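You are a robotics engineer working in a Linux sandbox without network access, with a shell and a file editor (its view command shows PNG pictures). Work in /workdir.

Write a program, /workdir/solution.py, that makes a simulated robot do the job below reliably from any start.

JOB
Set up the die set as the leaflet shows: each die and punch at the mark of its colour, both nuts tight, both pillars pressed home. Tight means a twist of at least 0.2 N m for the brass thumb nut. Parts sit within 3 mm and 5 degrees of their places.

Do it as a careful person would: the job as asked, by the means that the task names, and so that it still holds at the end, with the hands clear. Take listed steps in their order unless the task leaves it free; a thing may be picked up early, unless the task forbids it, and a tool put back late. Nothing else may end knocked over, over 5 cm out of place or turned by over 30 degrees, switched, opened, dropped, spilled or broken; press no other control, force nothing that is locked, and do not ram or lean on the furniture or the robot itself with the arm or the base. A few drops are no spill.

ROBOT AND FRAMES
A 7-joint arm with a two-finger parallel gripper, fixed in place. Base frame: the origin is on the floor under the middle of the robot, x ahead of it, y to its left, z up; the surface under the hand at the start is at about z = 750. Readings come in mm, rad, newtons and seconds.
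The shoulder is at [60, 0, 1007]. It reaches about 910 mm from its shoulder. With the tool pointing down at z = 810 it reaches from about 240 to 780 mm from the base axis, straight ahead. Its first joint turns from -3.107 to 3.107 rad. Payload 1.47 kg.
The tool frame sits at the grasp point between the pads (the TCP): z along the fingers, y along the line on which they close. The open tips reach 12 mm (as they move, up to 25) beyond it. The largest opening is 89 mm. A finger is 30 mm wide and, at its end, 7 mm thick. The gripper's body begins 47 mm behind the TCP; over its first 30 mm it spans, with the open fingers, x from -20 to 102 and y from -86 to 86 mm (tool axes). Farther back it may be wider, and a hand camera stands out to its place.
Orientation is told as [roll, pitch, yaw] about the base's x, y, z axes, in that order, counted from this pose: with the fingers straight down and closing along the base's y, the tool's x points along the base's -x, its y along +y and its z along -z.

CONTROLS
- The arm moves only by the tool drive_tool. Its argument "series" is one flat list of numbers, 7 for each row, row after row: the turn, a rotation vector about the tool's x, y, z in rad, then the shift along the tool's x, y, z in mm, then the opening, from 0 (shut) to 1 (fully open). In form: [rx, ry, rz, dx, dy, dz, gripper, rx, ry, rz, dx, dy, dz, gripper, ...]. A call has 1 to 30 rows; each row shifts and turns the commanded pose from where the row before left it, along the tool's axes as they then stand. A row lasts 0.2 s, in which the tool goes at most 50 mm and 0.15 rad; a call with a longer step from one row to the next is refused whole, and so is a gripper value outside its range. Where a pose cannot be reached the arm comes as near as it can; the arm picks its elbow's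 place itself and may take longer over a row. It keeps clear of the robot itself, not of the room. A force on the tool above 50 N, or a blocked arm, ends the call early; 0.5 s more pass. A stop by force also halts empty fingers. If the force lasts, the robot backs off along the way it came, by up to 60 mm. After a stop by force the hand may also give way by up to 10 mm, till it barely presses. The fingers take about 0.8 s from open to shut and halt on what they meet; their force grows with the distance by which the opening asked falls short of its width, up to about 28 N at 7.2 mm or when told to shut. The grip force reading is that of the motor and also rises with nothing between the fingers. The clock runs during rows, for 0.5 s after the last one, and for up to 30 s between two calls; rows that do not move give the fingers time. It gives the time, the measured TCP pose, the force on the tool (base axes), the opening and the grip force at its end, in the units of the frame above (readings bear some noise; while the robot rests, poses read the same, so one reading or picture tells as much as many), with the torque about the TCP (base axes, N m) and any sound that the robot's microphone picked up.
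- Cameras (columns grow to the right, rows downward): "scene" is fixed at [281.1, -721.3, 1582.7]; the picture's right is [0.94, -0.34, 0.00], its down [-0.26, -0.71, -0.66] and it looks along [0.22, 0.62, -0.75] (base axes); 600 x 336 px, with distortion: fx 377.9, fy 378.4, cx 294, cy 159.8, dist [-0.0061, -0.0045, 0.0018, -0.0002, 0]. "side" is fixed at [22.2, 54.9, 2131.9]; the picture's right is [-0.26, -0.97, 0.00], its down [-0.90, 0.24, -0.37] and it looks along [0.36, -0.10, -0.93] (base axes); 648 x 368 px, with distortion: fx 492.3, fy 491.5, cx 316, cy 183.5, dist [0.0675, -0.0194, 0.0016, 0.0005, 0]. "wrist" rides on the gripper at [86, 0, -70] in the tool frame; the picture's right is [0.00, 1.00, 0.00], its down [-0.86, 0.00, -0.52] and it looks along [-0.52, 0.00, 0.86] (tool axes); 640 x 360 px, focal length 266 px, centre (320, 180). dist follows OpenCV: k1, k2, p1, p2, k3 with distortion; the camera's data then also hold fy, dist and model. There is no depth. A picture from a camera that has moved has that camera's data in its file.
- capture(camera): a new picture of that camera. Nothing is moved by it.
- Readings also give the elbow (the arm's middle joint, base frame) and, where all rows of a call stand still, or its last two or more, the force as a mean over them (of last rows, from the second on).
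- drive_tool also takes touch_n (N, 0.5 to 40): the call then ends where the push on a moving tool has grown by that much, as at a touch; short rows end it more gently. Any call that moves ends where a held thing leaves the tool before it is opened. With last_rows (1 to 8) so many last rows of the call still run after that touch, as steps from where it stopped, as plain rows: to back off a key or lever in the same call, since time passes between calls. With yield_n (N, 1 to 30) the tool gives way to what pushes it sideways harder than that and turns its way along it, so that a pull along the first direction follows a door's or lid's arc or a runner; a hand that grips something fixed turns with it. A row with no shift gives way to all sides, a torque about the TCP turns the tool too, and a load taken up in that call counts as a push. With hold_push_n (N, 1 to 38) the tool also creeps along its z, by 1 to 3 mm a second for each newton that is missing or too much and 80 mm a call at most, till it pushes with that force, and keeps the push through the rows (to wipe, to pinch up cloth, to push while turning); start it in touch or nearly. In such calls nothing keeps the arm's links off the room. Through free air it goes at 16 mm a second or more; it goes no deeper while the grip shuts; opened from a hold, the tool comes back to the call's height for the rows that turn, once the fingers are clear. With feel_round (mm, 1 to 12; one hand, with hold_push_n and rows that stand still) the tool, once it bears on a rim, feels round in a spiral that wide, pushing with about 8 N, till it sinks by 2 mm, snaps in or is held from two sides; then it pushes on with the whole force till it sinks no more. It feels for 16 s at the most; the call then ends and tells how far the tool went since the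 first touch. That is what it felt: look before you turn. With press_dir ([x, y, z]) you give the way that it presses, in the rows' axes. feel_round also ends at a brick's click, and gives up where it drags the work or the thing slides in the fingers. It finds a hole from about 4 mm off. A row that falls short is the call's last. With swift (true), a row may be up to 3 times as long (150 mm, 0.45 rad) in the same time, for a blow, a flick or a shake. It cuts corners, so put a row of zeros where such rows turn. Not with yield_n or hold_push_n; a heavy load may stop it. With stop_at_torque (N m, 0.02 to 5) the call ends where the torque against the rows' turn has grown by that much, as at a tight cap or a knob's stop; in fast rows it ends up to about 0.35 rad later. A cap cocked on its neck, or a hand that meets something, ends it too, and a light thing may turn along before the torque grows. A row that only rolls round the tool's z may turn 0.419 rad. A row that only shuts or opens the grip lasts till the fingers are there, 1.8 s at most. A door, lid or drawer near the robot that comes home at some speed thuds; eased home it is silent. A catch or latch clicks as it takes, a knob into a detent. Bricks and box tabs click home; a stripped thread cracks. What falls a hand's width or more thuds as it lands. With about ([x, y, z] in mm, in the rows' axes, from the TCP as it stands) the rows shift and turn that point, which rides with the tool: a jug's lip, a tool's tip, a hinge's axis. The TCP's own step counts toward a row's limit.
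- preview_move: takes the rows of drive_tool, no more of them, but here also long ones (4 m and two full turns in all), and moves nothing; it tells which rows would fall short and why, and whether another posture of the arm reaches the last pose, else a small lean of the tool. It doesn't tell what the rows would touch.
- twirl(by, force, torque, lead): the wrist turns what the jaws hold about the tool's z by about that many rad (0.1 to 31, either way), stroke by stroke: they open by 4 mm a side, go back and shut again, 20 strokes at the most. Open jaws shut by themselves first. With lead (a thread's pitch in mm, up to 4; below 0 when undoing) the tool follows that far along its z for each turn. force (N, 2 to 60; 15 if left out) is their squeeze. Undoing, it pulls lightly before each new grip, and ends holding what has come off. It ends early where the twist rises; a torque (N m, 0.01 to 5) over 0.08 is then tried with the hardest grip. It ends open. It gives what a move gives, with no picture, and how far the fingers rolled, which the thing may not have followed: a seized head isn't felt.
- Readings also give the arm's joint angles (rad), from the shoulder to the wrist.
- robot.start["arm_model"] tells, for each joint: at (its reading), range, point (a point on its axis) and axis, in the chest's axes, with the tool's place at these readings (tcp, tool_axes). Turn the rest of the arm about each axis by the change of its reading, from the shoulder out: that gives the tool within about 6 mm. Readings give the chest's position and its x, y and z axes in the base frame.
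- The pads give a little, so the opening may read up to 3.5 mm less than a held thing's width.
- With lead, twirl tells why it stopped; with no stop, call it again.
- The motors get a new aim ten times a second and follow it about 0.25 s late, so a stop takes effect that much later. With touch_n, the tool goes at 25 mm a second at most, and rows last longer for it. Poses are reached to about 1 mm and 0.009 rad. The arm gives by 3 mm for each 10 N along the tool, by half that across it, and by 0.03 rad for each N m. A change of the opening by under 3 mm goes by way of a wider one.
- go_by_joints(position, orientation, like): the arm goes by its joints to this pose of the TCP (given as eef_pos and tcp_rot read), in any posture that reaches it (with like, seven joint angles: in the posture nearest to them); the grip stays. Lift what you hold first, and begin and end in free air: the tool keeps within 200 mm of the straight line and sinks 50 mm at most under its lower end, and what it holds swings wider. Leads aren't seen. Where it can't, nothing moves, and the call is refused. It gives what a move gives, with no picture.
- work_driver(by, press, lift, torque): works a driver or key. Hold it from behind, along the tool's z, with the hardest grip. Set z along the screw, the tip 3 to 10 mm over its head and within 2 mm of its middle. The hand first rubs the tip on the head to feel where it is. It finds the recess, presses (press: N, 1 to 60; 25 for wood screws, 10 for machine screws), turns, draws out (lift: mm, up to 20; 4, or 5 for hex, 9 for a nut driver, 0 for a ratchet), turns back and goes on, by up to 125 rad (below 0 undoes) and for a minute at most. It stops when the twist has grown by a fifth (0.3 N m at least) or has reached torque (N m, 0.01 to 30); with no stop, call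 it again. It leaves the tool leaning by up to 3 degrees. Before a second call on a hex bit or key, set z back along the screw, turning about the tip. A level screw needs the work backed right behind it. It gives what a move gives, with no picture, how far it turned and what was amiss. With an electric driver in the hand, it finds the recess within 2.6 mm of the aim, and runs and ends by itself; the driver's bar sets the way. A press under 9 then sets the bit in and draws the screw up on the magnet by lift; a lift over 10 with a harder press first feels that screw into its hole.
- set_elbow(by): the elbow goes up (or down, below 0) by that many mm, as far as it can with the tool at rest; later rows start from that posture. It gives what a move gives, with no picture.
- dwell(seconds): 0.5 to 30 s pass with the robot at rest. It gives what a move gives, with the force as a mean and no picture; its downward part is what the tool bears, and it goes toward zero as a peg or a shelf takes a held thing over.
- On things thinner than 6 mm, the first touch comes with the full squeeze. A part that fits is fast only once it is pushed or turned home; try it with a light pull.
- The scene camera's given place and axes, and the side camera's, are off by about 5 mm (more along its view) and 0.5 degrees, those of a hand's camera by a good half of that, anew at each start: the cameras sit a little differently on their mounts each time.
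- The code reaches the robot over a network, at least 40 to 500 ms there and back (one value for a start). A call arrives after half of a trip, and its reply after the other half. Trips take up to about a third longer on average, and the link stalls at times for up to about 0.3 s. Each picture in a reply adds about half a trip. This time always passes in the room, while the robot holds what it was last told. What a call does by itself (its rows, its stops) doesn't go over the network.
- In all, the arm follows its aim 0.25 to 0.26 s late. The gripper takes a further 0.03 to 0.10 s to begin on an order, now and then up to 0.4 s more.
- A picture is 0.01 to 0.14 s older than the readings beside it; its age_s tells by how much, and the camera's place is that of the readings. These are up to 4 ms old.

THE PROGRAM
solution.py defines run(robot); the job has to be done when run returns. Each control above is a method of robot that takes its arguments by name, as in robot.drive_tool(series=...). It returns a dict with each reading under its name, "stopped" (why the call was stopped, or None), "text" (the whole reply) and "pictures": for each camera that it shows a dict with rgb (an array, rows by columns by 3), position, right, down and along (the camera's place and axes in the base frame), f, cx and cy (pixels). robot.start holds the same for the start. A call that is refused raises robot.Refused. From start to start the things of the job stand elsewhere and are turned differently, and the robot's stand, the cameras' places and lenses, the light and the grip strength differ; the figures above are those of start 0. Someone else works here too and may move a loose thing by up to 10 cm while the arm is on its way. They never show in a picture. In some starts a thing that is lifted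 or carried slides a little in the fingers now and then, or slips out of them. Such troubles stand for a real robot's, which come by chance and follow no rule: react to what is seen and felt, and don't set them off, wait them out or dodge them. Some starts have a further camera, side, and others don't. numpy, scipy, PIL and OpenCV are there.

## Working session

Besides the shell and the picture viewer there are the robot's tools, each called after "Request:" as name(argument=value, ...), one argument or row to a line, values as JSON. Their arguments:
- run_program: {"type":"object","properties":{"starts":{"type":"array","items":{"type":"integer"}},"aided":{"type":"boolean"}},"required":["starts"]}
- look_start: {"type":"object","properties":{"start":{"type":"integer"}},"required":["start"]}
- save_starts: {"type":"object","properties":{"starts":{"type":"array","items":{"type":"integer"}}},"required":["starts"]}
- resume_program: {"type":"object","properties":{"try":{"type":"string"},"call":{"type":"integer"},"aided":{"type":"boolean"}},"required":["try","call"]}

Start 0 reads:
t: 0.0
eef_pos: [391.7, 0.0, 1065.0]
tcp_rot: [0.0, 0.0, 0.0]
ft_force: [-0.7, 0.2, -0.1]
ft_torque: [0.01, 0.02, -0.02]
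finger_gap: 88.7
gripper_force: 0.1
joint angles: [1.429, -1.035, -0.833, 2.162, -0.705, 1.768, -2.388]
elbow: [64.0, -235.5, 1187.2]
chest position: [0.1, -0.0, 1006.9]
chest axes: [[1.0, 0.0, 0.0], [0.0, 1.0, 0.0], [0.0, 0.0, 1.0]]
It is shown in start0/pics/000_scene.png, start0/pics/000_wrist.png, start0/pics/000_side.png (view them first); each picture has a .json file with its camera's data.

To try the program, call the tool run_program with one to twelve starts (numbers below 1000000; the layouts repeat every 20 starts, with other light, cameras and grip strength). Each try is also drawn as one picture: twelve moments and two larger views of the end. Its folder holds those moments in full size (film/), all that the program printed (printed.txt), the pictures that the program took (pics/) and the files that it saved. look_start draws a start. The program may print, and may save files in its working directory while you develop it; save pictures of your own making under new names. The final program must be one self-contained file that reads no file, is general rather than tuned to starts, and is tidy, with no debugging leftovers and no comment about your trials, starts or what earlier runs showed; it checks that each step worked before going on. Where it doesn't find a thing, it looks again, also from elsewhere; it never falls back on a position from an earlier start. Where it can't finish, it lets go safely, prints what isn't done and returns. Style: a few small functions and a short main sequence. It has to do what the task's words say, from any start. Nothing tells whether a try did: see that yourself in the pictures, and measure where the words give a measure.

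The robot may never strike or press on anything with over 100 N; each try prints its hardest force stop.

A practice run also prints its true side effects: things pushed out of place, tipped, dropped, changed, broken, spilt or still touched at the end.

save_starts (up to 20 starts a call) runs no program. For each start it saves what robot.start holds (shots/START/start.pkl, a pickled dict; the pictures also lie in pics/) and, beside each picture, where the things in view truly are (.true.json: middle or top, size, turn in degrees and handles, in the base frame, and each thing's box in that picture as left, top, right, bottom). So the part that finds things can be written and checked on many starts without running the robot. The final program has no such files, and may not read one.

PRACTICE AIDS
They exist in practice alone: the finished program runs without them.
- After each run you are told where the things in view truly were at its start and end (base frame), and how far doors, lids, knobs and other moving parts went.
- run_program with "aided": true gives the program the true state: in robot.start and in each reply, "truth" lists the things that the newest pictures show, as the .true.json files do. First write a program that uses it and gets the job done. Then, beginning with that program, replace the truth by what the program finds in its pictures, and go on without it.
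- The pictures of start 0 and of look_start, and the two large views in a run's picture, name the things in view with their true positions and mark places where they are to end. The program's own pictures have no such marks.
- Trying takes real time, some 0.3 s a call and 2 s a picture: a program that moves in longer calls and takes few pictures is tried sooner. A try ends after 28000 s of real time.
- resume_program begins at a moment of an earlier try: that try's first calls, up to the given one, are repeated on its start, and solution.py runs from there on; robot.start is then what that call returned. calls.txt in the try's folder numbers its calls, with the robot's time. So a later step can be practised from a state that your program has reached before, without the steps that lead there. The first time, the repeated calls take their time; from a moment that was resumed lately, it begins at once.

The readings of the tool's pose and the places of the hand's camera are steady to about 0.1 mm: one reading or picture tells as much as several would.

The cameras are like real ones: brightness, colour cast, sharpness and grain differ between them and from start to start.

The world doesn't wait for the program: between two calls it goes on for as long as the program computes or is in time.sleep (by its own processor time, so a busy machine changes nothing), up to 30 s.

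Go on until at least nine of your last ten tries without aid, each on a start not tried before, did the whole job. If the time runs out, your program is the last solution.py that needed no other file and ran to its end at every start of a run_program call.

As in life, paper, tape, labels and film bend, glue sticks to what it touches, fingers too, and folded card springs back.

```bash
cd /workdir; ls -laR . | head -50; cat start0/pics/*.json; nproc; python3 -V
```

```text
.:
total 16
drwxr-xr-x  4 agent agent 4096 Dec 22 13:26 .
drwxr-xr-x 22 root  root  4096 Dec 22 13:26 ..
drwxr-xr-x  2 agent agent 4096 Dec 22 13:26 pics
drwxr-xr-x  3 agent agent 4096 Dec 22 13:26 start0

./pics:
total 8
drwxr-xr-x 2 agent agent 4096 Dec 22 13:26 .
drwxr-xr-x 4 agent agent 4096 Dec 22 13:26 ..

./start0:
total 12
drwxr-xr-x 3 agent agent 4096 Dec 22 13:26 .
drwxr-xr-x 4 agent agent 4096 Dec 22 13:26 ..
drwxr-xr-x 2 agent agent 4096 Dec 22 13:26 pics

./start0/pics:
total 976
drwxr-xr-x 2 agent agent   4096 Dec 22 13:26 .
drwxr-xr-x 3 agent agent   4096 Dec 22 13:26 ..
-rw-r--r-- 1 agent agent    276 Jan  1  1970 000_scene.json
-rw-r--r-- 1 agent agent 319742 Jan  1  1970 000_scene.png
-rw-r--r-- 1 agent agent    270 Jan  1  1970 000_side.json
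-rw-r--r-- 1 agent agent 340427 Jan  1  1970 000_side.png
-rw-r--r-- 1 agent agent    190 Jan  1  1970 000_wrist.json
-rw-r--r-- 1 agent agent 307330 Jan  1  1970 000_wrist.png
{"position": [281.1, -721.3, 1582.7], "right": [0.9401, -0.3409, 0.0], "down": [-0.2562, -0.7065, -0.6597], "along": [0.2249, 0.6202, -0.7515], "f": 377.9, "cx": 294.0, "cy": 159.8, "fy": 378.4, "dist": [-0.0061, -0.0045, 0.0018, -0.0002, 0], "model": "radial", "age_s": 0.11}{"position": [22.2, 54.9, 2131.9], "right": [-0.2574, -0.9663, 0.0], "down": [-0.8968, 0.2389, -0.3725], "along": [0.36, -0.0959, -0.928], "f": 492.3, "cx": 316.0, "cy": 183.5, "fy": 491.5, "dist": [0.0675, -0.0194, 0.0016, 0.0005, 0], "model": "radial", "age_s": 0.109}{"position": [305.1, 0.6, 1134.8], "right": [0.002, 1.0, 0.0006], "down": [0.8565, -0.002, 0.5161], "along": [0.5161, -0.0005, -0.8565], "f": 265.5, "cx": 320.0, "cy": 180.0, "age_s": 0.032}2
Python 3.13.15
```

View /workdir/start0/pics/000_scene.png

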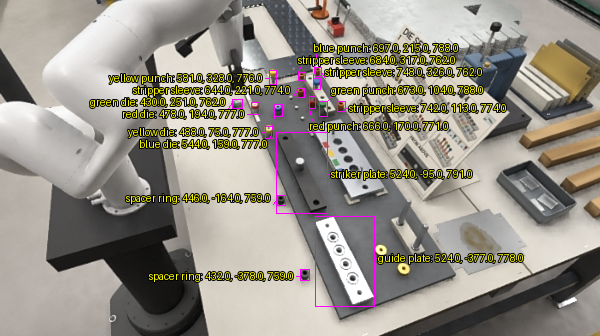

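View /workdir/start0/pics/000_wrist.png

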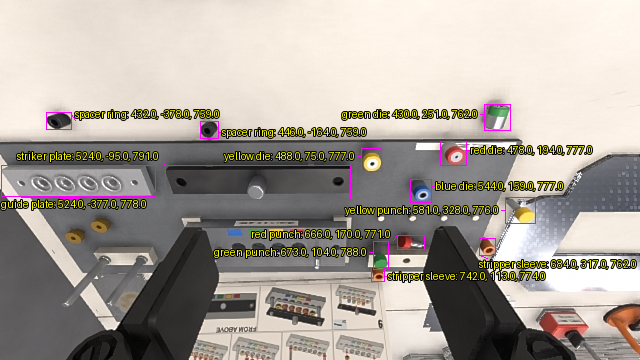

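View /workdir/start0/pics/000_side.png

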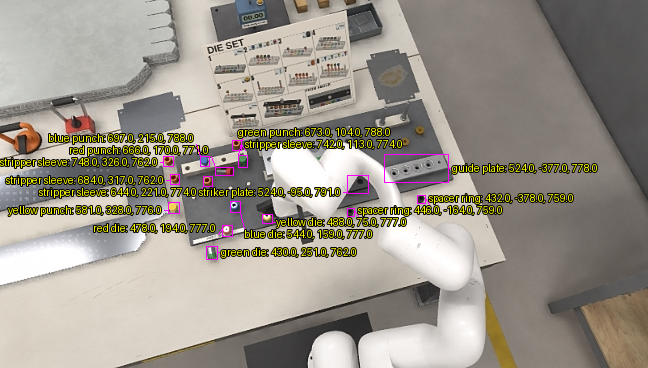

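Request:
save_starts(
  starts=[0,1,2,3,4,5,6,7,8,9,10,11,12,13,14,15,16,17,18,19],
)

```text
shots/0: start.pkl, pics/000_scene.true.json, pics/000_wrist.true.json, pics/000_side.true.json
shots/1: start.pkl, pics/000_scene.true.json, pics/000_wrist.true.json, pics/000_side.true.json
shots/2: start.pkl, pics/000_scene.true.json, pics/000_wrist.true.json, pics/000_side.true.json
shots/3: start.pkl, pics/000_scene.true.json, pics/000_wrist.true.json, pics/000_side.true.json
shots/4: start.pkl, pics/000_scene.true.json, pics/000_wrist.true.json, pics/000_side.true.json
shots/5: start.pkl, pics/000_scene.true.json, pics/000_wrist.true.json, pics/000_side.true.json
shots/6: start.pkl, pics/000_scene.true.json, pics/000_wrist.true.json, pics/000_side.true.json
shots/7: start.pkl, pics/000_scene.true.json, pics/000_wrist.true.json, pics/000_side.true.json
shots/8: start.pkl, pics/000_scene.true.json, pics/000_wrist.true.json, pics/000_side.true.json
shots/9: start.pkl, pics/000_scene.true.json, pics/000_wrist.true.json, pics/000_side.true.json
shots/10: start.pkl, pics/000_scene.true.json, pics/000_wrist.true.json, pics/000_side.true.json
shots/11: start.pkl, pics/000_scene.true.json, pics/000_wrist.true.json, pics/000_side.true.json
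shots/12: start.pkl, pics/000_scene.true.json, pics/000_wrist.true.json, pics/000_side.true.json
shots/13: start.pkl, pics/000_scene.true.json, pics/000_wrist.true.json, pics/000_side.true.json
shots/14: start.pkl, pics/000_scene.true.json, pics/000_wrist.true.json, pics/000_side.true.json
shots/15: start.pkl, pics/000_scene.true.json, pics/000_wrist.true.json, pics/000_side.true.json
shots/16: start.pkl, pics/000_scene.true.json, pics/000_wrist.true.json, pics/000_side.true.json
shots/17: start.pkl, pics/000_scene.true.json, pics/000_wrist.true.json, pics/000_side.true.json
shots/18: start.pkl, pics/000_scene.true.json, pics/000_wrist.true.json, pics/000_side.true.json
shots/19: start.pkl, pics/000_scene.true.json, pics/000_wrist.true.json, pics/000_side.true.json
```

Request:
look_start(
  start=1,
)

```text
t: 0.0
eef_pos: [510.5, 10.2, 1035.8]
tcp_rot: [-0.002, 0.0, 0.001]
ft_force: [0.5, -0.1, 0.4]
ft_torque: [0.01, -0.01, 0.0]
finger_gap: 88.5
gripper_force: 0.0
joint angles: [1.588, -0.562, -1.262, 1.92, -0.539, 1.435, -2.683]
elbow: [110.6, -145.4, 1262.0]
chest position: [0.0, 0.0, 1007.0]
chest axes: [[1.0, -0.0002, 0.0], [0.0002, 1.0, 0.0], [0.0, 0.0, 1.0]]
pictures: runs/002_start1/pics/000_scene.png, runs/002_start1/pics/000_wrist.png, runs/002_start1/pics/000_side.png
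```

```bash
cd /workdir; ls -R shots/0; cat shots/0/pics/000_scene.true.json; echo; python3 -c "
import pickle
d=pickle.load(open('shots/0/start.pkl','rb'))
for k,v in d.items():
    if k!='pictures': print(k,v)
for k,v in d['pictures'].items(): print(k,{a:(b if a!='rgb' else b.shape) for a,b in v.items()})
"; pip list 2>/dev/null
```

```text
shots/0:
pics
start.pkl

shots/0/pics:
000_scene.json
000_scene.png
000_scene.true.json
000_side.json
000_side.png
000_side.true.json
000_wrist.json
000_wrist.png
000_wrist.true.json
{"time_s": 0.0, "things": [{"name": "red die", "centre": [478.0, 194.0, 777.0], "size": [25.0, 25.0, 30.0], "yaw": 62.0, "tilt": 0, "foot_top_z": [762.0, 792.0], "box": [251, 102, 259, 114]}, {"name": "stripper sleeve", "centre": [748.0, 326.0, 762.0], "size": [22.0, 22.0, 24.0], "yaw": -49.0, "tilt": 0, "foot_top_z": [750.0, 774.0], "box": [315, 67, 321, 76]}, {"name": "red punch", "centre": [666.0, 170.0, 771.0], "size": [24.0, 24.0, 53.0], "yaw": -23.0, "tilt": 79, "foot_top_z": [755.0, 788.0], "box": [309, 96, 315, 108]}, {"name": "yellow die", "centre": [488.0, 75.0, 777.0], "size": [25.0, 25.0, 30.0], "yaw": -6.0, "tilt": 0, "foot_top_z": [762.0, 792.0], "box": [265, 126, 273, 138]}, {"name": "stripper sleeve", "centre": [742.0, 113.0, 774.0], "size": [22.0, 22.0, 24.0], "yaw": 130.0, "tilt": 0, "foot_top_z": [762.0, 786.0], "box": [337, 101, 345, 111]}, {"name": "yellow punch", "centre": [581.0, 328.0, 776.0], "size": [24.0, 24.0, 53.0], "yaw": -116.0, "tilt": 0, "foot_top_z": [750.0, 803.0], "box": [269, 70, 276, 84]}, {"name": "green die", "centre": [430.0, 251.0, 762.0], "size": [25.0, 25.0, 30.0], "yaw": 90.0, "tilt": 90, "foot_top_z": [745.0, 780.0], "box": [232, 99, 242, 108]}, {"name": "stripper sleeve", "centre": [644.0, 221.0, 774.0],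 "size": [22.0, 22.0, 24.0], "yaw": -15.0, "tilt": 0, "foot_top_z": [762.0, 786.0], "box": [297, 88, 304, 97]}, {"name": "green punch", "centre": [673.0, 104.0, 788.0], "size": [24.0, 24.0, 53.0], "yaw": 75.0, "tilt": 0, "foot_top_z": [762.0, 815.0], "box": [319, 101, 327, 116]}, {"name": "blue die", "centre": [544.0, 159.0, 777.0], "size": [25.0, 25.0, 30.0], "yaw": -168.0, "tilt": 0, "foot_top_z": [762.0, 792.0], "box": [274, 104, 282, 116]}, {"name": "stripper sleeve", "centre": [684.0, 317.0, 762.0], "size": [22.0, 22.0, 24.0], "yaw": 65.0, "tilt": 0, "foot_top_z": [750.0, 774.0], "box": [298, 72, 305, 80]}, {"name": "blue punch", "centre": [697.0, 215.0, 788.0], "size": [24.0, 24.0, 53.0], "yaw": -90.0, "tilt": 0, "foot_top_z": [762.0, 815.0], "box": [313, 78, 320, 89]}, {"name": "guide plate", "centre": [524.0, -377.0, 778.0], "size": [212.0, 48.0, 16.0], "yaw": -90.0, "tilt": 0, "foot_top_z": [770.0, 786.0], "box": [315, 216, 374, 306]}, {"name": "spacer ring", "centre": [432.0, -378.0, 759.0], "size": [20.0, 20.0, 18.0], "yaw": 30.0, "tilt": 0, "foot_top_z": [750.0, 768.0], "box": [300, 269, 309, 280]}, {"name": "spacer ring", "centre": [446.0, -164.0, 759.0], "size": [20.0, 20.0, 18.0], "yaw": -55.0, "tilt": 0, "foot_top_z": [750.0, 768.0], "box": [277, 195, 285, 205]}, {"name": "striker plate", "centre": [524.0, -95.0, 791.0], "size": [280.0, 44.0, 42.0], "yaw": -90.0, "tilt": 0, "foot_top_z": [770.0, 812.0], "box": [276, 132, 327, 213]}]}
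stopped None
text t: 0.0
eef_pos: [391.7, 0.0, 1065.0]
tcp_rot: [0.0, 0.0, 0.0]
ft_force: [-0.7, 0.2, -0.1]
ft_torque: [0.01, 0.02, -0.02]
finger_gap: 88.7
gripper_force: 0.1
joint angles: [1.429, -1.035, -0.833, 2.162, -0.705, 1.768, -2.388]
elbow: [64.0, -235.5, 1187.2]
chest position: [0.1, -0.0, 1006.9]
chest axes: [[1.0, 0.0, 0.0], [0.0, 1.0, 0.0], [0.0, 0.0, 1.0]]
t 0.0
eef_pos [391.7, 0.0, 1065.0]
tcp_rot [0.0, 0.0, 0.0]
ft_force [-0.7, 0.2, -0.1]
ft_torque [0.01, 0.02, -0.02]
finger_gap 88.7
gripper_force 0.1
joint angles [1.429, -1.035, -0.833, 2.162, -0.705, 1.768, -2.388]
elbow [64.0, -235.5, 1187.2]
chest position [0.1, -0.0, 1006.9]
chest axes [[1.0, 0.0, 0.0], [0.0, 1.0, 0.0], [0.0, 0.0, 1.0]]
arm_model {'at': [1.42925, -1.03585, -0.83235, 2.16246, -0.70564, 1.76854, -2.38813], 'range': [[-3.05433, 3.05433], [-2.02458, 2.05949], [-3.05433, 3.05433], [-0.05236, 3.15905], [-3.05433, 3.05433], [-1.65806, 3.10669], [-3.05433, 3.05433]], 'point': [[60.0, 0.0, 0.0], [60.0, 0.0, 0.0], [24.4, -249.5, 149.4], [65.4, -237.2, 179.8], [336.4, -52.1, 304.8], [336.4, -52.1, 304.8], [391.8, -0.2, 207.8]], 'axis': [[0.0, 0.0, 1.0], [-0.99, 0.1411, 0.0], [-0.1214, -0.8517, 0.5098], [-0.6133, 0.4682, 0.6361], [0.7155, 0.6705, 0.1963], [-0.6838, 0.7297, 0.0004], [-0.0004, 0.0002, -1.0]], 'slides': [False, False, False, False, False, False, False], 'tcp': [391.8, -0.1, 58.0], 'tool_axes': [[-1.0, 0.0005, 0.0004], [0.0005, 1.0, 0.0002], [-0.0004, 0.0002, -1.0]]}
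scene {'position': array([ 281.1, -721.3, 1582.7]), 'right': array([ 0.9401, -0.3409,  0.    ]), 'down': array([-0.2562, -0.7065, -0.6597]), 'along': array([ 0.2249,  0.6202, -0.7515]), 'f': 377.9, 'cx': 294.0, 'cy': 159.8, 'fy': 378.4, 'dist': array([-0.0061, -0.0045,  0.0018, -0.0002,  0.    ]), 'model': 'radial', 'age_s': 0.11, 'rgb': (336, 600, 3)}
wrist {'position': array([3.0510e+02, 6.0000e-01, 1.1348e+03]), 'right': array([2.e-03, 1.e+00, 6.e-04]), 'down': array([ 0.8565, -0.002 ,  0.5161]), 'along': array([ 5.161e-01, -5.000e-04, -8.565e-01]), 'f': 265.5, 'cx': 320.0, 'cy': 180.0, 'age_s': 0.032, 'rgb': (360, 640, 3)}
side {'position': array([  22.2,   54.9, 2131.9]), 'right': array([-0.2574, -0.9663,  0.    ]), 'down': array([-0.8968,  0.2389, -0.3725]), 'along': array([ 0.36  , -0.0959, -0.928 ]), 'f': 492.3, 'cx': 316.0, 'cy': 183.5, 'fy': 491.5, 'dist': array([ 0.0675, -0.0194,  0.0016,  0.0005,  0.    ]), 'model': 'radial', 'age_s': 0.109, 'rgb': (368, 648, 3)}
```

View /workdir/runs/002_start1/pics/000_wrist.png

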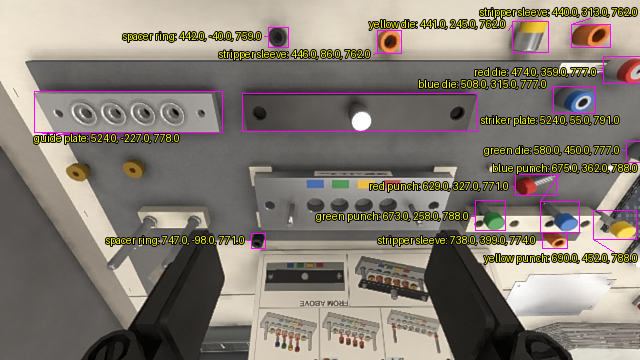

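View /workdir/runs/002_start1/pics/000_scene.png

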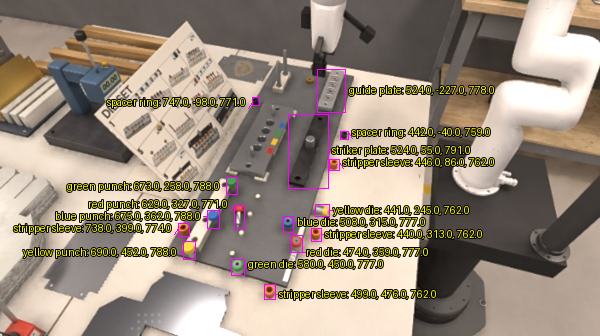

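```bash
cd /workdir; mkdir -p tmp; cat > tmp/sum.py <<'E'
import json,glob,pickle,numpy as np
from PIL import Image
for s in range(20):
    th={}
    for f in glob.glob(f'shots/{s}/pics/*.true.json'):
        for t in json.load(open(f))['things']:
            th[(t['name'],tuple(t['centre']))]=t
    d=pickle.load(open(f'shots/{s}/start.pkl','rb'))
    print('---',s,d['eef_pos'],d['tcp_rot'],d['chest position'],d['joint angles'],list(d['pictures']), d['pictures']['wrist']['f'])
    for k in sorted(th):
        t=th[k]; print('  ',t['name'],t['centre'],t['size'],t['yaw'],t['tilt'],t['foot_top_z'],{a:b for a,b in t.items() if a not in('name','centre','size','yaw','tilt','foot_top_z','box')} or '')
E
python3 tmp/sum.py > tmp/sum.txt; head -120 tmp/sum.txt; grep -- --- tmp/sum.txt
python3 -c "
import pickle,numpy as np
from PIL import Image
for k in range(0,20,10):
  ims=[pickle.load(open(f'shots/{s}/start.pkl','rb'))['pictures']['wrist']['rgb'] for s in range(k,k+10)]
  Image.fromarray(np.vstack([np.hstack(ims[i:i+2]) for i in range(0,10,2)])).save(f'tmp/w{k}.png')
"
```

```text
--- 0 [391.7, 0.0, 1065.0] [0.0, 0.0, 0.0] [0.1, -0.0, 1006.9] [1.429, -1.035, -0.833, 2.162, -0.705, 1.768, -2.388] ['scene', 'wrist', 'side'] 265.5
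   blue die [544.0, 159.0, 777.0] [25.0, 25.0, 30.0] -168.0 0 [762.0, 792.0] 
   blue punch [697.0, 215.0, 788.0] [24.0, 24.0, 53.0] -90.0 0 [762.0, 815.0] 
   green die [430.0, 251.0, 762.0] [25.0, 25.0, 30.0] 90.0 90 [745.0, 780.0] 
   green punch [673.0, 104.0, 788.0] [24.0, 24.0, 53.0] 75.0 0 [762.0, 815.0] 
   guide plate [524.0, -377.0, 778.0] [212.0, 48.0, 16.0] -90.0 0 [770.0, 786.0] 
   red die [478.0, 194.0, 777.0] [25.0, 25.0, 30.0] 62.0 0 [762.0, 792.0] 
   red punch [666.0, 170.0, 771.0] [24.0, 24.0, 53.0] -23.0 79 [755.0, 788.0] 
   spacer ring [432.0, -378.0, 759.0] [20.0, 20.0, 18.0] 30.0 0 [750.0, 768.0] 
   spacer ring [446.0, -164.0, 759.0] [20.0, 20.0, 18.0] -55.0 0 [750.0, 768.0] 
   striker plate [524.0, -95.0, 791.0] [280.0, 44.0, 42.0] -90.0 0 [770.0, 812.0] 
   stripper sleeve [644.0, 221.0, 774.0] [22.0, 22.0, 24.0] -15.0 0 [762.0, 786.0] 
   stripper sleeve [684.0, 317.0, 762.0] [22.0, 22.0, 24.0] 65.0 0 [750.0, 774.0] 
   stripper sleeve [742.0, 113.0, 774.0] [22.0, 22.0, 24.0] 130.0 0 [762.0, 786.0] 
   stripper sleeve [748.0, 326.0, 762.0] [22.0, 22.0, 24.0] -49.0 0 [750.0, 774.0] 
   yellow die [488.0, 75.0, 777.0] [25.0, 25.0, 30.0] -6.0 0 [762.0, 792.0] 
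   yellow punch [581.0, 328.0, 776.0] [24.0, 24.0, 53.0] -116.0 0 [750.0, 803.0] 
--- 1 [510.5, 10.2, 1035.8] [-0.002, 0.0, 0.001] [0.0, 0.0, 1007.0] [1.588, -0.562, -1.262, 1.92, -0.539, 1.435, -2.683] ['scene', 'wrist', 'side'] 265.5
   blue die [508.0, 315.0, 777.0] [25.0, 25.0, 30.0] -74.0 0 [762.0, 792.0] 
   blue punch [675.0, 362.0, 788.0] [24.0, 24.0, 53.0] 28.0 0 [762.0, 815.0] 
   green die [580.0, 450.0, 777.0] [25.0, 25.0, 30.0] -83.0 0 [762.0, 792.0] 
   green punch [673.0, 258.0, 788.0] [24.0, 24.0, 53.0] -36.0 0 [762.0, 815.0] 
   guide plate [524.0, -227.0, 778.0] [212.0, 48.0, 16.0] -90.0 0 [770.0, 786.0] 
   red die [474.0, 359.0, 777.0] [25.0, 25.0, 30.0] 79.0 0 [762.0, 792.0] 
   red punch [629.0, 327.0, 771.0] [24.0, 24.0, 53.0] 14.0 79 [752.0, 790.0] 
   spacer ring [442.0, -40.0, 759.0] [20.0, 20.0, 18.0] 94.0 0 [750.0, 768.0] 
   spacer ring [747.0, -98.0, 771.0] [20.0, 20.0, 18.0] 93.0 0 [762.0, 780.0] 
   striker plate [524.0, 55.0, 791.0] [280.0, 44.0, 42.0] -90.0 0 [770.0, 812.0] 
   stripper sleeve [440.0, 313.0, 762.0] [22.0, 22.0, 24.0] 156.0 0 [750.0, 774.0] 
   stripper sleeve [446.0, 86.0, 762.0] [22.0, 22.0, 24.0] 119.0 0 [750.0, 774.0] 
   stripper sleeve [499.0, 476.0, 762.0] [22.0, 22.0, 24.0] -96.0 0 [750.0, 774.0] 
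   stripper sleeve [738.0, 399.0, 774.0] [22.0, 22.0, 24.0] -175.0 0 [762.0, 786.0] 
   yellow die [441.0, 245.0, 762.0] [25.0, 25.0, 30.0] -89.0 90 [748.0, 777.0] 
   yellow punch [690.0, 452.0, 788.0] [24.0, 24.0, 53.0] -54.0 0 [762.0, 815.0] 
--- 2 [438.8, -19.6, 1106.3] [0.0, 0.0, 0.0] [0.1, -0.0, 1007.0] [1.271, -0.681, -0.895, 1.937, -0.515, 1.662, -2.691] ['scene', 'wrist', 'side'] 265.5
   blue die [527.0, 260.0, 777.0] [25.0, 25.0, 30.0] -90.0 0 [762.0, 792.0] 
   blue punch [697.0, 315.0, 788.0] [24.0, 24.0, 53.0] -90.0 0 [762.0, 815.0] 
   green die [481.0, 378.0, 777.0] [25.0, 25.0, 30.0] -146.0 0 [762.0, 792.0] 
   green punch [697.0, 205.0, 788.0] [24.0, 24.0, 53.0] -90.0 0 [762.0, 815.0] 
   guide plate [524.0, -277.0, 778.0] [212.0, 48.0, 16.0] -90.0 0 [770.0, 786.0] 
   red die [475.0, 277.0, 777.0] [25.0, 25.0, 30.0] 166.0 0 [762.0, 792.0] 
   red punch [697.0, 260.0, 788.0] [24.0, 24.0, 53.0] -90.0 0 [762.0, 815.0] 
   spacer ring [446.0, -167.0, 759.0] [20.0, 20.0, 18.0] 8.0 0 [750.0, 768.0] 
   spacer ring [767.0, -225.0, 759.0] [20.0, 20.0, 18.0] 37.0 0 [750.0, 768.0] 
   striker plate [524.0, 5.0, 791.0] [280.0, 44.0, 42.0] -90.0 0 [770.0, 812.0] 
   stripper sleeve [473.0, 316.0, 774.0] [22.0, 22.0, 24.0] -94.0 0 [762.0, 786.0] 
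   stripper sleeve [675.0, 425.0, 762.0] [22.0, 22.0, 24.0] -78.0 0 [750.0, 774.0] 
   stripper sleeve [743.0, 213.0, 774.0] [22.0, 22.0, 24.0] -44.0 0 [762.0, 786.0] 
   stripper sleeve [781.0, 411.0, 762.0] [22.0, 22.0, 24.0] -123.0 0 [750.0, 774.0] 
   yellow die [442.0, 150.0, 765.0] [25.0, 25.0, 30.0] -163.0 0 [750.0, 780.0] 
   yellow punch [578.0, 419.0, 776.0] [24.0, 24.0, 53.0] 93.0 0 [750.0, 803.0] 
--- 3 [391.8, 10.9, 1062.2] [0.0, 0.0, 0.0] [-0.0, 0.1, 1007.1] [1.442, -1.021, -0.834, 2.173, -0.696, 1.747, -2.368] ['scene', 'wrist', 'side'] 265.5
   blue die [534.0, 134.0, 777.0] [25.0, 25.0, 30.0] -113.0 0 [762.0, 792.0] 
   blue punch [652.0, 189.0, 788.0] [24.0, 24.0, 53.0] 89.0 0 [762.0, 815.0] 
   green die [562.0, 326.0, 765.0] [25.0, 25.0, 30.0] 178.0 0 [750.0, 780.0] 
   green punch [723.0, 112.0, 788.0] [24.0, 24.0, 53.0] -121.0 0 [762.0, 815.0] 
   guide plate [524.0, -377.0, 778.0] [212.0, 48.0, 16.0] -90.0 0 [770.0, 786.0] 
   red die [563.0, 199.0, 777.0] [25.0, 25.0, 30.0] 52.0 0 [762.0, 792.0] 
   red punch [697.0, 160.0, 788.0] [24.0, 24.0, 53.0] -90.0 0 [762.0, 815.0] 
   spacer ring [476.0, -45.0, 771.0] [20.0, 20.0, 18.0] 5.0 0 [762.0, 780.0] 
   spacer ring [751.0, -355.0, 771.0] [20.0, 20.0, 18.0] 65.0 0 [762.0, 780.0] 
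   striker plate [524.0, -95.0, 791.0] [280.0, 44.0, 42.0] -90.0 0 [770.0, 812.0] 
   stripper sleeve [535.0, 83.0, 774.0] [22.0, 22.0, 24.0] -86.0 0 [762.0, 786.0] 
   stripper sleeve [579.0, 24.0, 774.0] [22.0, 22.0, 24.0] 71.0 0 [762.0, 786.0] 
   stripper sleeve [581.0, -107.0, 774.0] [22.0, 22.0, 24.0] 89.0 0 [762.0, 786.0] 
   stripper sleeve [766.0, 324.0, 760.0] [22.0, 22.0, 24.0] 150.0 90 [746.0, 775.0] 
   yellow die [472.0, 62.0, 777.0] [25.0, 25.0, 30.0] 67.0 0 [762.0, 792.0] 
   yellow punch [628.0, 333.0, 764.0] [24.0, 24.0, 53.0] 171.0 64 [738.0, 791.0] 
--- 4 [430.5, -258.6, 1100.3] [0.0, 0.0, 0.004] [-0.0, 0.1, 1007.0] [-0.658, -0.086, 0.047, 1.754, 0.003, 1.473, 2.527] ['scene', 'wrist', 'side'] 265.5
   blue die [507.0, 155.0, 777.0] [25.0, 25.0, 30.0] 129.0 0 [762.0, 792.0] 
   blue punch [735.0, 221.0, 788.0] [24.0, 24.0, 53.0] 20.0 0 [762.0, 815.0] 
   green die [489.0, 274.0, 777.0] [25.0, 25.0, 30.0] 0.0 0 [762.0, 792.0] 
   green punch [689.0, 76.0, 788.0] [24.0, 24.0, 53.0] -154.0 0 [762.0, 815.0] 
   guide plate [524.0, -377.0, 778.0] [212.0, 48.0, 16.0] -90.0 0 [770.0, 786.0] 
   red die [582.0, 230.0, 777.0] [25.0, 25.0, 30.0] -50.0 0 [762.0, 792.0] 
   red punch [784.0, 184.0, 776.0] [24.0, 24.0, 53.0] -108.0 0 [750.0, 803.0] 
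   spacer ring [525.0, -69.0, 771.0] [20.0, 20.0, 18.0] -166.0 0 [762.0, 780.0] 
   spacer ring [736.0, -215.0, 771.0] [20.0, 20.0, 18.0] -104.0 0 [762.0, 780.0] 
   striker plate [429.0, -97.0, 777.0] [280.0, 44.0, 42.0] 81.0 9 [750.0, 805.0] 
   stripper sleeve [450.0, 126.0, 762.0] [22.0, 22.0, 24.0] -65.0 0 [750.0, 774.0] 
   stripper sleeve [457.0, 328.0, 762.0] [22.0, 22.0, 24.0] 22.0 0 [750.0, 774.0] 
   stripper sleeve [581.0, 145.0, 774.0] [22.0, 22.0, 24.0] 56.0 0 [762.0, 786.0] 
   stripper sleeve [616.0, 82.0, 774.0] [22.0, 22.0, 24.0] -148.0 0 [762.0, 786.0] 
   yellow die [576.0, 6.0, 777.0] [25.0, 25.0, 30.0] 32.0 0 [762.0, 792.0] 
   yellow punch [756.0, 265.0, 788.0] [24.0, 24.0, 53.0] -17.0 0 [762.0, 815.0] 
--- 5 [421.2, 328.3, 1043.0] [0.0, 0.0, 0.0] [0.1, -0.1, 1007.0] [0.705, 0.03, 0.033, 1.789, -0.002, 1.323, -2.403] ['scene', 'wrist', 'side'] 265.5
   blue die [431.0, 225.0, 762.0] [25.0, 25.0, 30.0] 90.0 90 [748.0, 777.0] 
   blue punch [658.0, 278.0, 788.0] [24.0, 24.0, 53.0] 45.0 0 [762.0, 815.0] 
   green die [544.0, 388.0, 765.0] [25.0, 25.0, 30.0] 166.0 0 [750.0, 780.0] 
   green punch [730.0, 134.0, 788.0] [24.0, 24.0, 53.0] 17.0 0 [762.0, 815.0] 
   guide plate [524.0, -327.0, 778.0] [212.0, 48.0, 16.0] -90.0 0 [770.0, 786.0] 
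   red die [567.0, 248.0, 777.0] [25.0, 25.0, 30.0] -16.0 0 [762.0, 792.0] 
   red punch [645.0, 166.0, 771.0] [24.0, 24.0, 53.0] 62.0 79 [752.0, 790.0] 
   spacer ring [445.0, -341.0, 759.0] [20.0, 20.0, 18.0] 84.0 90 [746.0, 772.0] 
   spacer ring [731.0, -242.0, 771.0] [20.0, 20.0, 18.0] -177.0 0 [762.0, 780.0] 
   striker plate [524.0, -45.0, 791.0] [280.0, 44.0, 42.0] -90.0 0 [770.0, 812.0] 
   stripper sleeve [581.0, 41.0, 774.0] [22.0, 22.0, 24.0] 98.0 0 [762.0, 786.0] 
   stripper sleeve [725.0, 367.0, 762.0] [22.0, 22.0, 24.0] -100.0 0 [750.0, 774.0] 
   stripper sleeve [738.0, 252.0, 774.0] [22.0, 22.0, 24.0] -138.0 0 [762.0, 786.0] 
   stripper sleeve [769.0, 299.0, 762.0] [22.0, 22.0, 24.0] 5.0 0 [750.0, 774.0] 
   yellow die [499.0, 127.0, 777.0] [25.0, 25.0, 30.0] 105.0 0 [762.0, 792.0] 
   yellow punch [587.0, 299.0, 788.0] [24.0, 24.0, 53.0] 102.0 0 [762.0, 815.0] 
--- 6 [390.5, -32.4, 1052.8] [0.0, 0.0, 0.0] [0.1, -0.1, 1007.0] [1.134, -0.885, -0.808, 2.218, -0.595, 1.614, -2.621] ['scene', 'wrist', 'side'] 265.5
   blue die [441.0, 186.0, 763.0] [25.0, 25.0, 30.0] -89.0 90 [746.0, 779.0] 
   blue punch [657.0, 246.0, 788.0] [24.0, 24.0, 53.0] 11.0 0 [762.0, 815.0] 
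   green die [602.0, 303.0, 777.0] [25.0, 25.0, 30.0] -85.0 0 [762.0, 792.0] 
   green punch [726.0, 148.0, 788.0] [24.0, 24.0, 53.0] -142.0 0 [762.0, 815.0] 
   guide plate [524.0, -327.0, 778.0] [212.0, 48.0, 16.0] -90.0 0 [770.0, 786.0] 
   red die [531.0, 244.0, 777.0] [25.0, 25.0, 30.0] -91.0 0 [762.0, 792.0] 
   red punch [667.0, 166.0, 771.0] [24.0, 24.0, 53.0] 3.0 79 [753.0, 789.0] 
   spacer ring [449.0, -86.0, 759.0] [20.0, 20.0, 18.0] 74.0 0 [750.0, 768.0] 
   spacer ring [475.0, -133.0, 771.0] [20.0, 20.0, 18.0] 172.0 0 [762.0, 780.0] 
   striker plate [524.0, -45.0, 791.0] [280.0, 44.0, 42.0] -90.0 0 [770.0, 812.0] 
   stripper sleeve [507.0, 162.0, 774.0] [22.0, 22.0, 24.0] 73.0 0 [762.0, 786.0] 
   stripper sleeve [591.0, 200.0, 774.0] [22.0, 22.0, 24.0] 48.0 0 [762.0, 786.0] 
   stripper sleeve [643.0, 307.0, 774.0] [22.0, 22.0, 24.0] -180.0 0 [762.0, 786.0] 
   stripper sleeve [692.0, 374.0, 762.0] [22.0, 22.0, 24.0] 61.0 0 [750.0, 774.0] 
   yellow die [437.0, 74.0, 762.0] [25.0, 25.0, 30.0] -88.0 90 [748.0, 777.0] 
   yellow punch [623.0, 380.0, 764.0] [24.0, 24.0, 53.0] -114.0 64 [740.0, 788.0] 
--- 7 [466.8, 212.6, 1075.8] [0.0, 0.0, 0.0] [-0.1, 0.1, 1007.1] [0.475, -0.068, 0.007, 1.806, 0.0, 1.403, -2.66] ['scene', 'wrist', 'side'] 265.5
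--- 0 [391.7, 0.0, 1065.0] [0.0, 0.0, 0.0] [0.1, -0.0, 1006.9] [1.429, -1.035, -0.833, 2.162, -0.705, 1.768, -2.388] ['scene', 'wrist', 'side'] 265.5
--- 1 [510.5, 10.2, 1035.8] [-0.002, 0.0, 0.001] [0.0, 0.0, 1007.0] [1.588, -0.562, -1.262, 1.92, -0.539, 1.435, -2.683] ['scene', 'wrist', 'side'] 265.5
--- 2 [438.8, -19.6, 1106.3] [0.0, 0.0, 0.0] [0.1, -0.0, 1007.0] [1.271, -0.681, -0.895, 1.937, -0.515, 1.662, -2.691] ['scene', 'wrist', 'side'] 265.5
--- 3 [391.8, 10.9, 1062.2] [0.0, 0.0, 0.0] [-0.0, 0.1, 1007.1] [1.442, -1.021, -0.834, 2.173, -0.696, 1.747, -2.368] ['scene', 'wrist', 'side'] 265.5
--- 4 [430.5, -258.6, 1100.3] [0.0, 0.0, 0.004] [-0.0, 0.1, 1007.0] [-0.658, -0.086, 0.047, 1.754, 0.003, 1.473, 2.527] ['scene', 'wrist', 'side'] 265.5
--- 5 [421.2, 328.3, 1043.0] [0.0, 0.0, 0.0] [0.1, -0.1, 1007.0] [0.705, 0.03, 0.033, 1.789, -0.002, 1.323, -2.403] ['scene', 'wrist', 'side'] 265.5
--- 6 [390.5, -32.4, 1052.8] [0.0, 0.0, 0.0] [0.1, -0.1, 1007.0] [1.134, -0.885, -0.808, 2.218, -0.595, 1.614, -2.621] ['scene', 'wrist', 'side'] 265.5
--- 7 [466.8, 212.6, 1075.8] [0.0, 0.0, 0.0] [-0.1, 0.1, 1007.1] [0.475, -0.068, 0.007, 1.806, 0.0, 1.403, -2.66] ['scene', 'wrist', 'side'] 265.5
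--- 8 [475.0, 243.9, 1098.5] [0.0, 0.0, 0.0] [0.0, -0.1, 1007.0] [0.449, 0.016, 0.084, 1.644, -0.002, 1.48, -2.609] ['scene', 'wrist', 'side'] 265.5
--- 9 [414.6, 106.9, 1036.7] [0.0, 0.0, -0.002] [-0.0, 0.1, 1007.0] [1.538, -0.737, -0.916, 2.169, -0.564, 1.491, -2.32] ['scene', 'wrist', 'side'] 265.5
--- 10 [395.3, -60.2, 1070.9] [0.0, 0.0, 0.0] [-0.2, 0.1, 1007.0] [-1.613, -0.997, 0.846, 2.126, 0.695, 1.758, 2.236] ['scene', 'wrist', 'side'] 265.5
--- 11 [433.9, -160.8, 1109.7] [0.0, 0.0, 0.0] [0.0, 0.2, 1007.1] [-0.805, -0.248, 0.339, 1.874, 0.082, 1.501, 2.66] ['scene', 'wrist', 'side'] 265.5
--- 12 [397.6, -356.4, 1052.1] [0.0, 0.0, 0.0] [-0.0, 0.1, 1007.0] [-1.248, 0.044, 0.447, 1.751, -0.019, 1.353, 2.344] ['scene', 'wrist', 'side'] 265.5
--- 13 [409.6, -61.1, 1041.3] [-0.002, -0.002, 0.0] [-0.1, -0.1, 1007.0] [1.22, -0.942, -0.915, 2.178, -0.7, 1.641, -2.632] ['scene', 'wrist', 'side'] 265.5
--- 14 [439.6, -43.5, 1022.7] [0.0, 0.0, 0.0] [-0.0, -0.0, 1007.1] [1.321, -0.874, -1.018, 2.152, -0.71, 1.555, -2.611] ['scene', 'wrist', 'side'] 265.5
--- 15 [391.2, 3.5, 1059.4] [0.0, 0.0, -0.002] [-0.1, -0.1, 1007.1] [1.312, -0.935, -0.817, 2.196, -0.632, 1.67, -2.466] ['scene', 'wrist', 'side'] 265.5
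--- 16 [420.4, -329.5, 1063.8] [0.0, 0.0, 0.0] [-0.1, 0.1, 1007.1] [-0.988, 0.031, 0.251, 1.73, -0.007, 1.382, 2.407] ['scene', 'wrist', 'side'] 265.5
--- 17 [533.4, -22.4, 1019.4] [0.002, 0.0, 0.0] [0.2, -0.0, 1006.9] [-1.838, -0.801, 1.33, 1.848, 0.773, 1.545, 2.512] ['scene', 'wrist', 'side'] 265.5
--- 18 [406.4, 221.7, 1077.5] [0.0, 0.0, 0.0] [0.1, -0.1, 1007.0] [0.915, -0.241, -0.3, 1.965, -0.072, 1.408, -2.506] ['scene', 'wrist', 'side'] 265.5
--- 19 [447.3, 73.6, 1030.1] [0.0, 0.0, 0.0] [-0.1, 0.1, 1006.9] [1.525, -0.695, -1.016, 2.115, -0.579, 1.461, -2.436] ['scene', 'wrist', 'side'] 265.5
```

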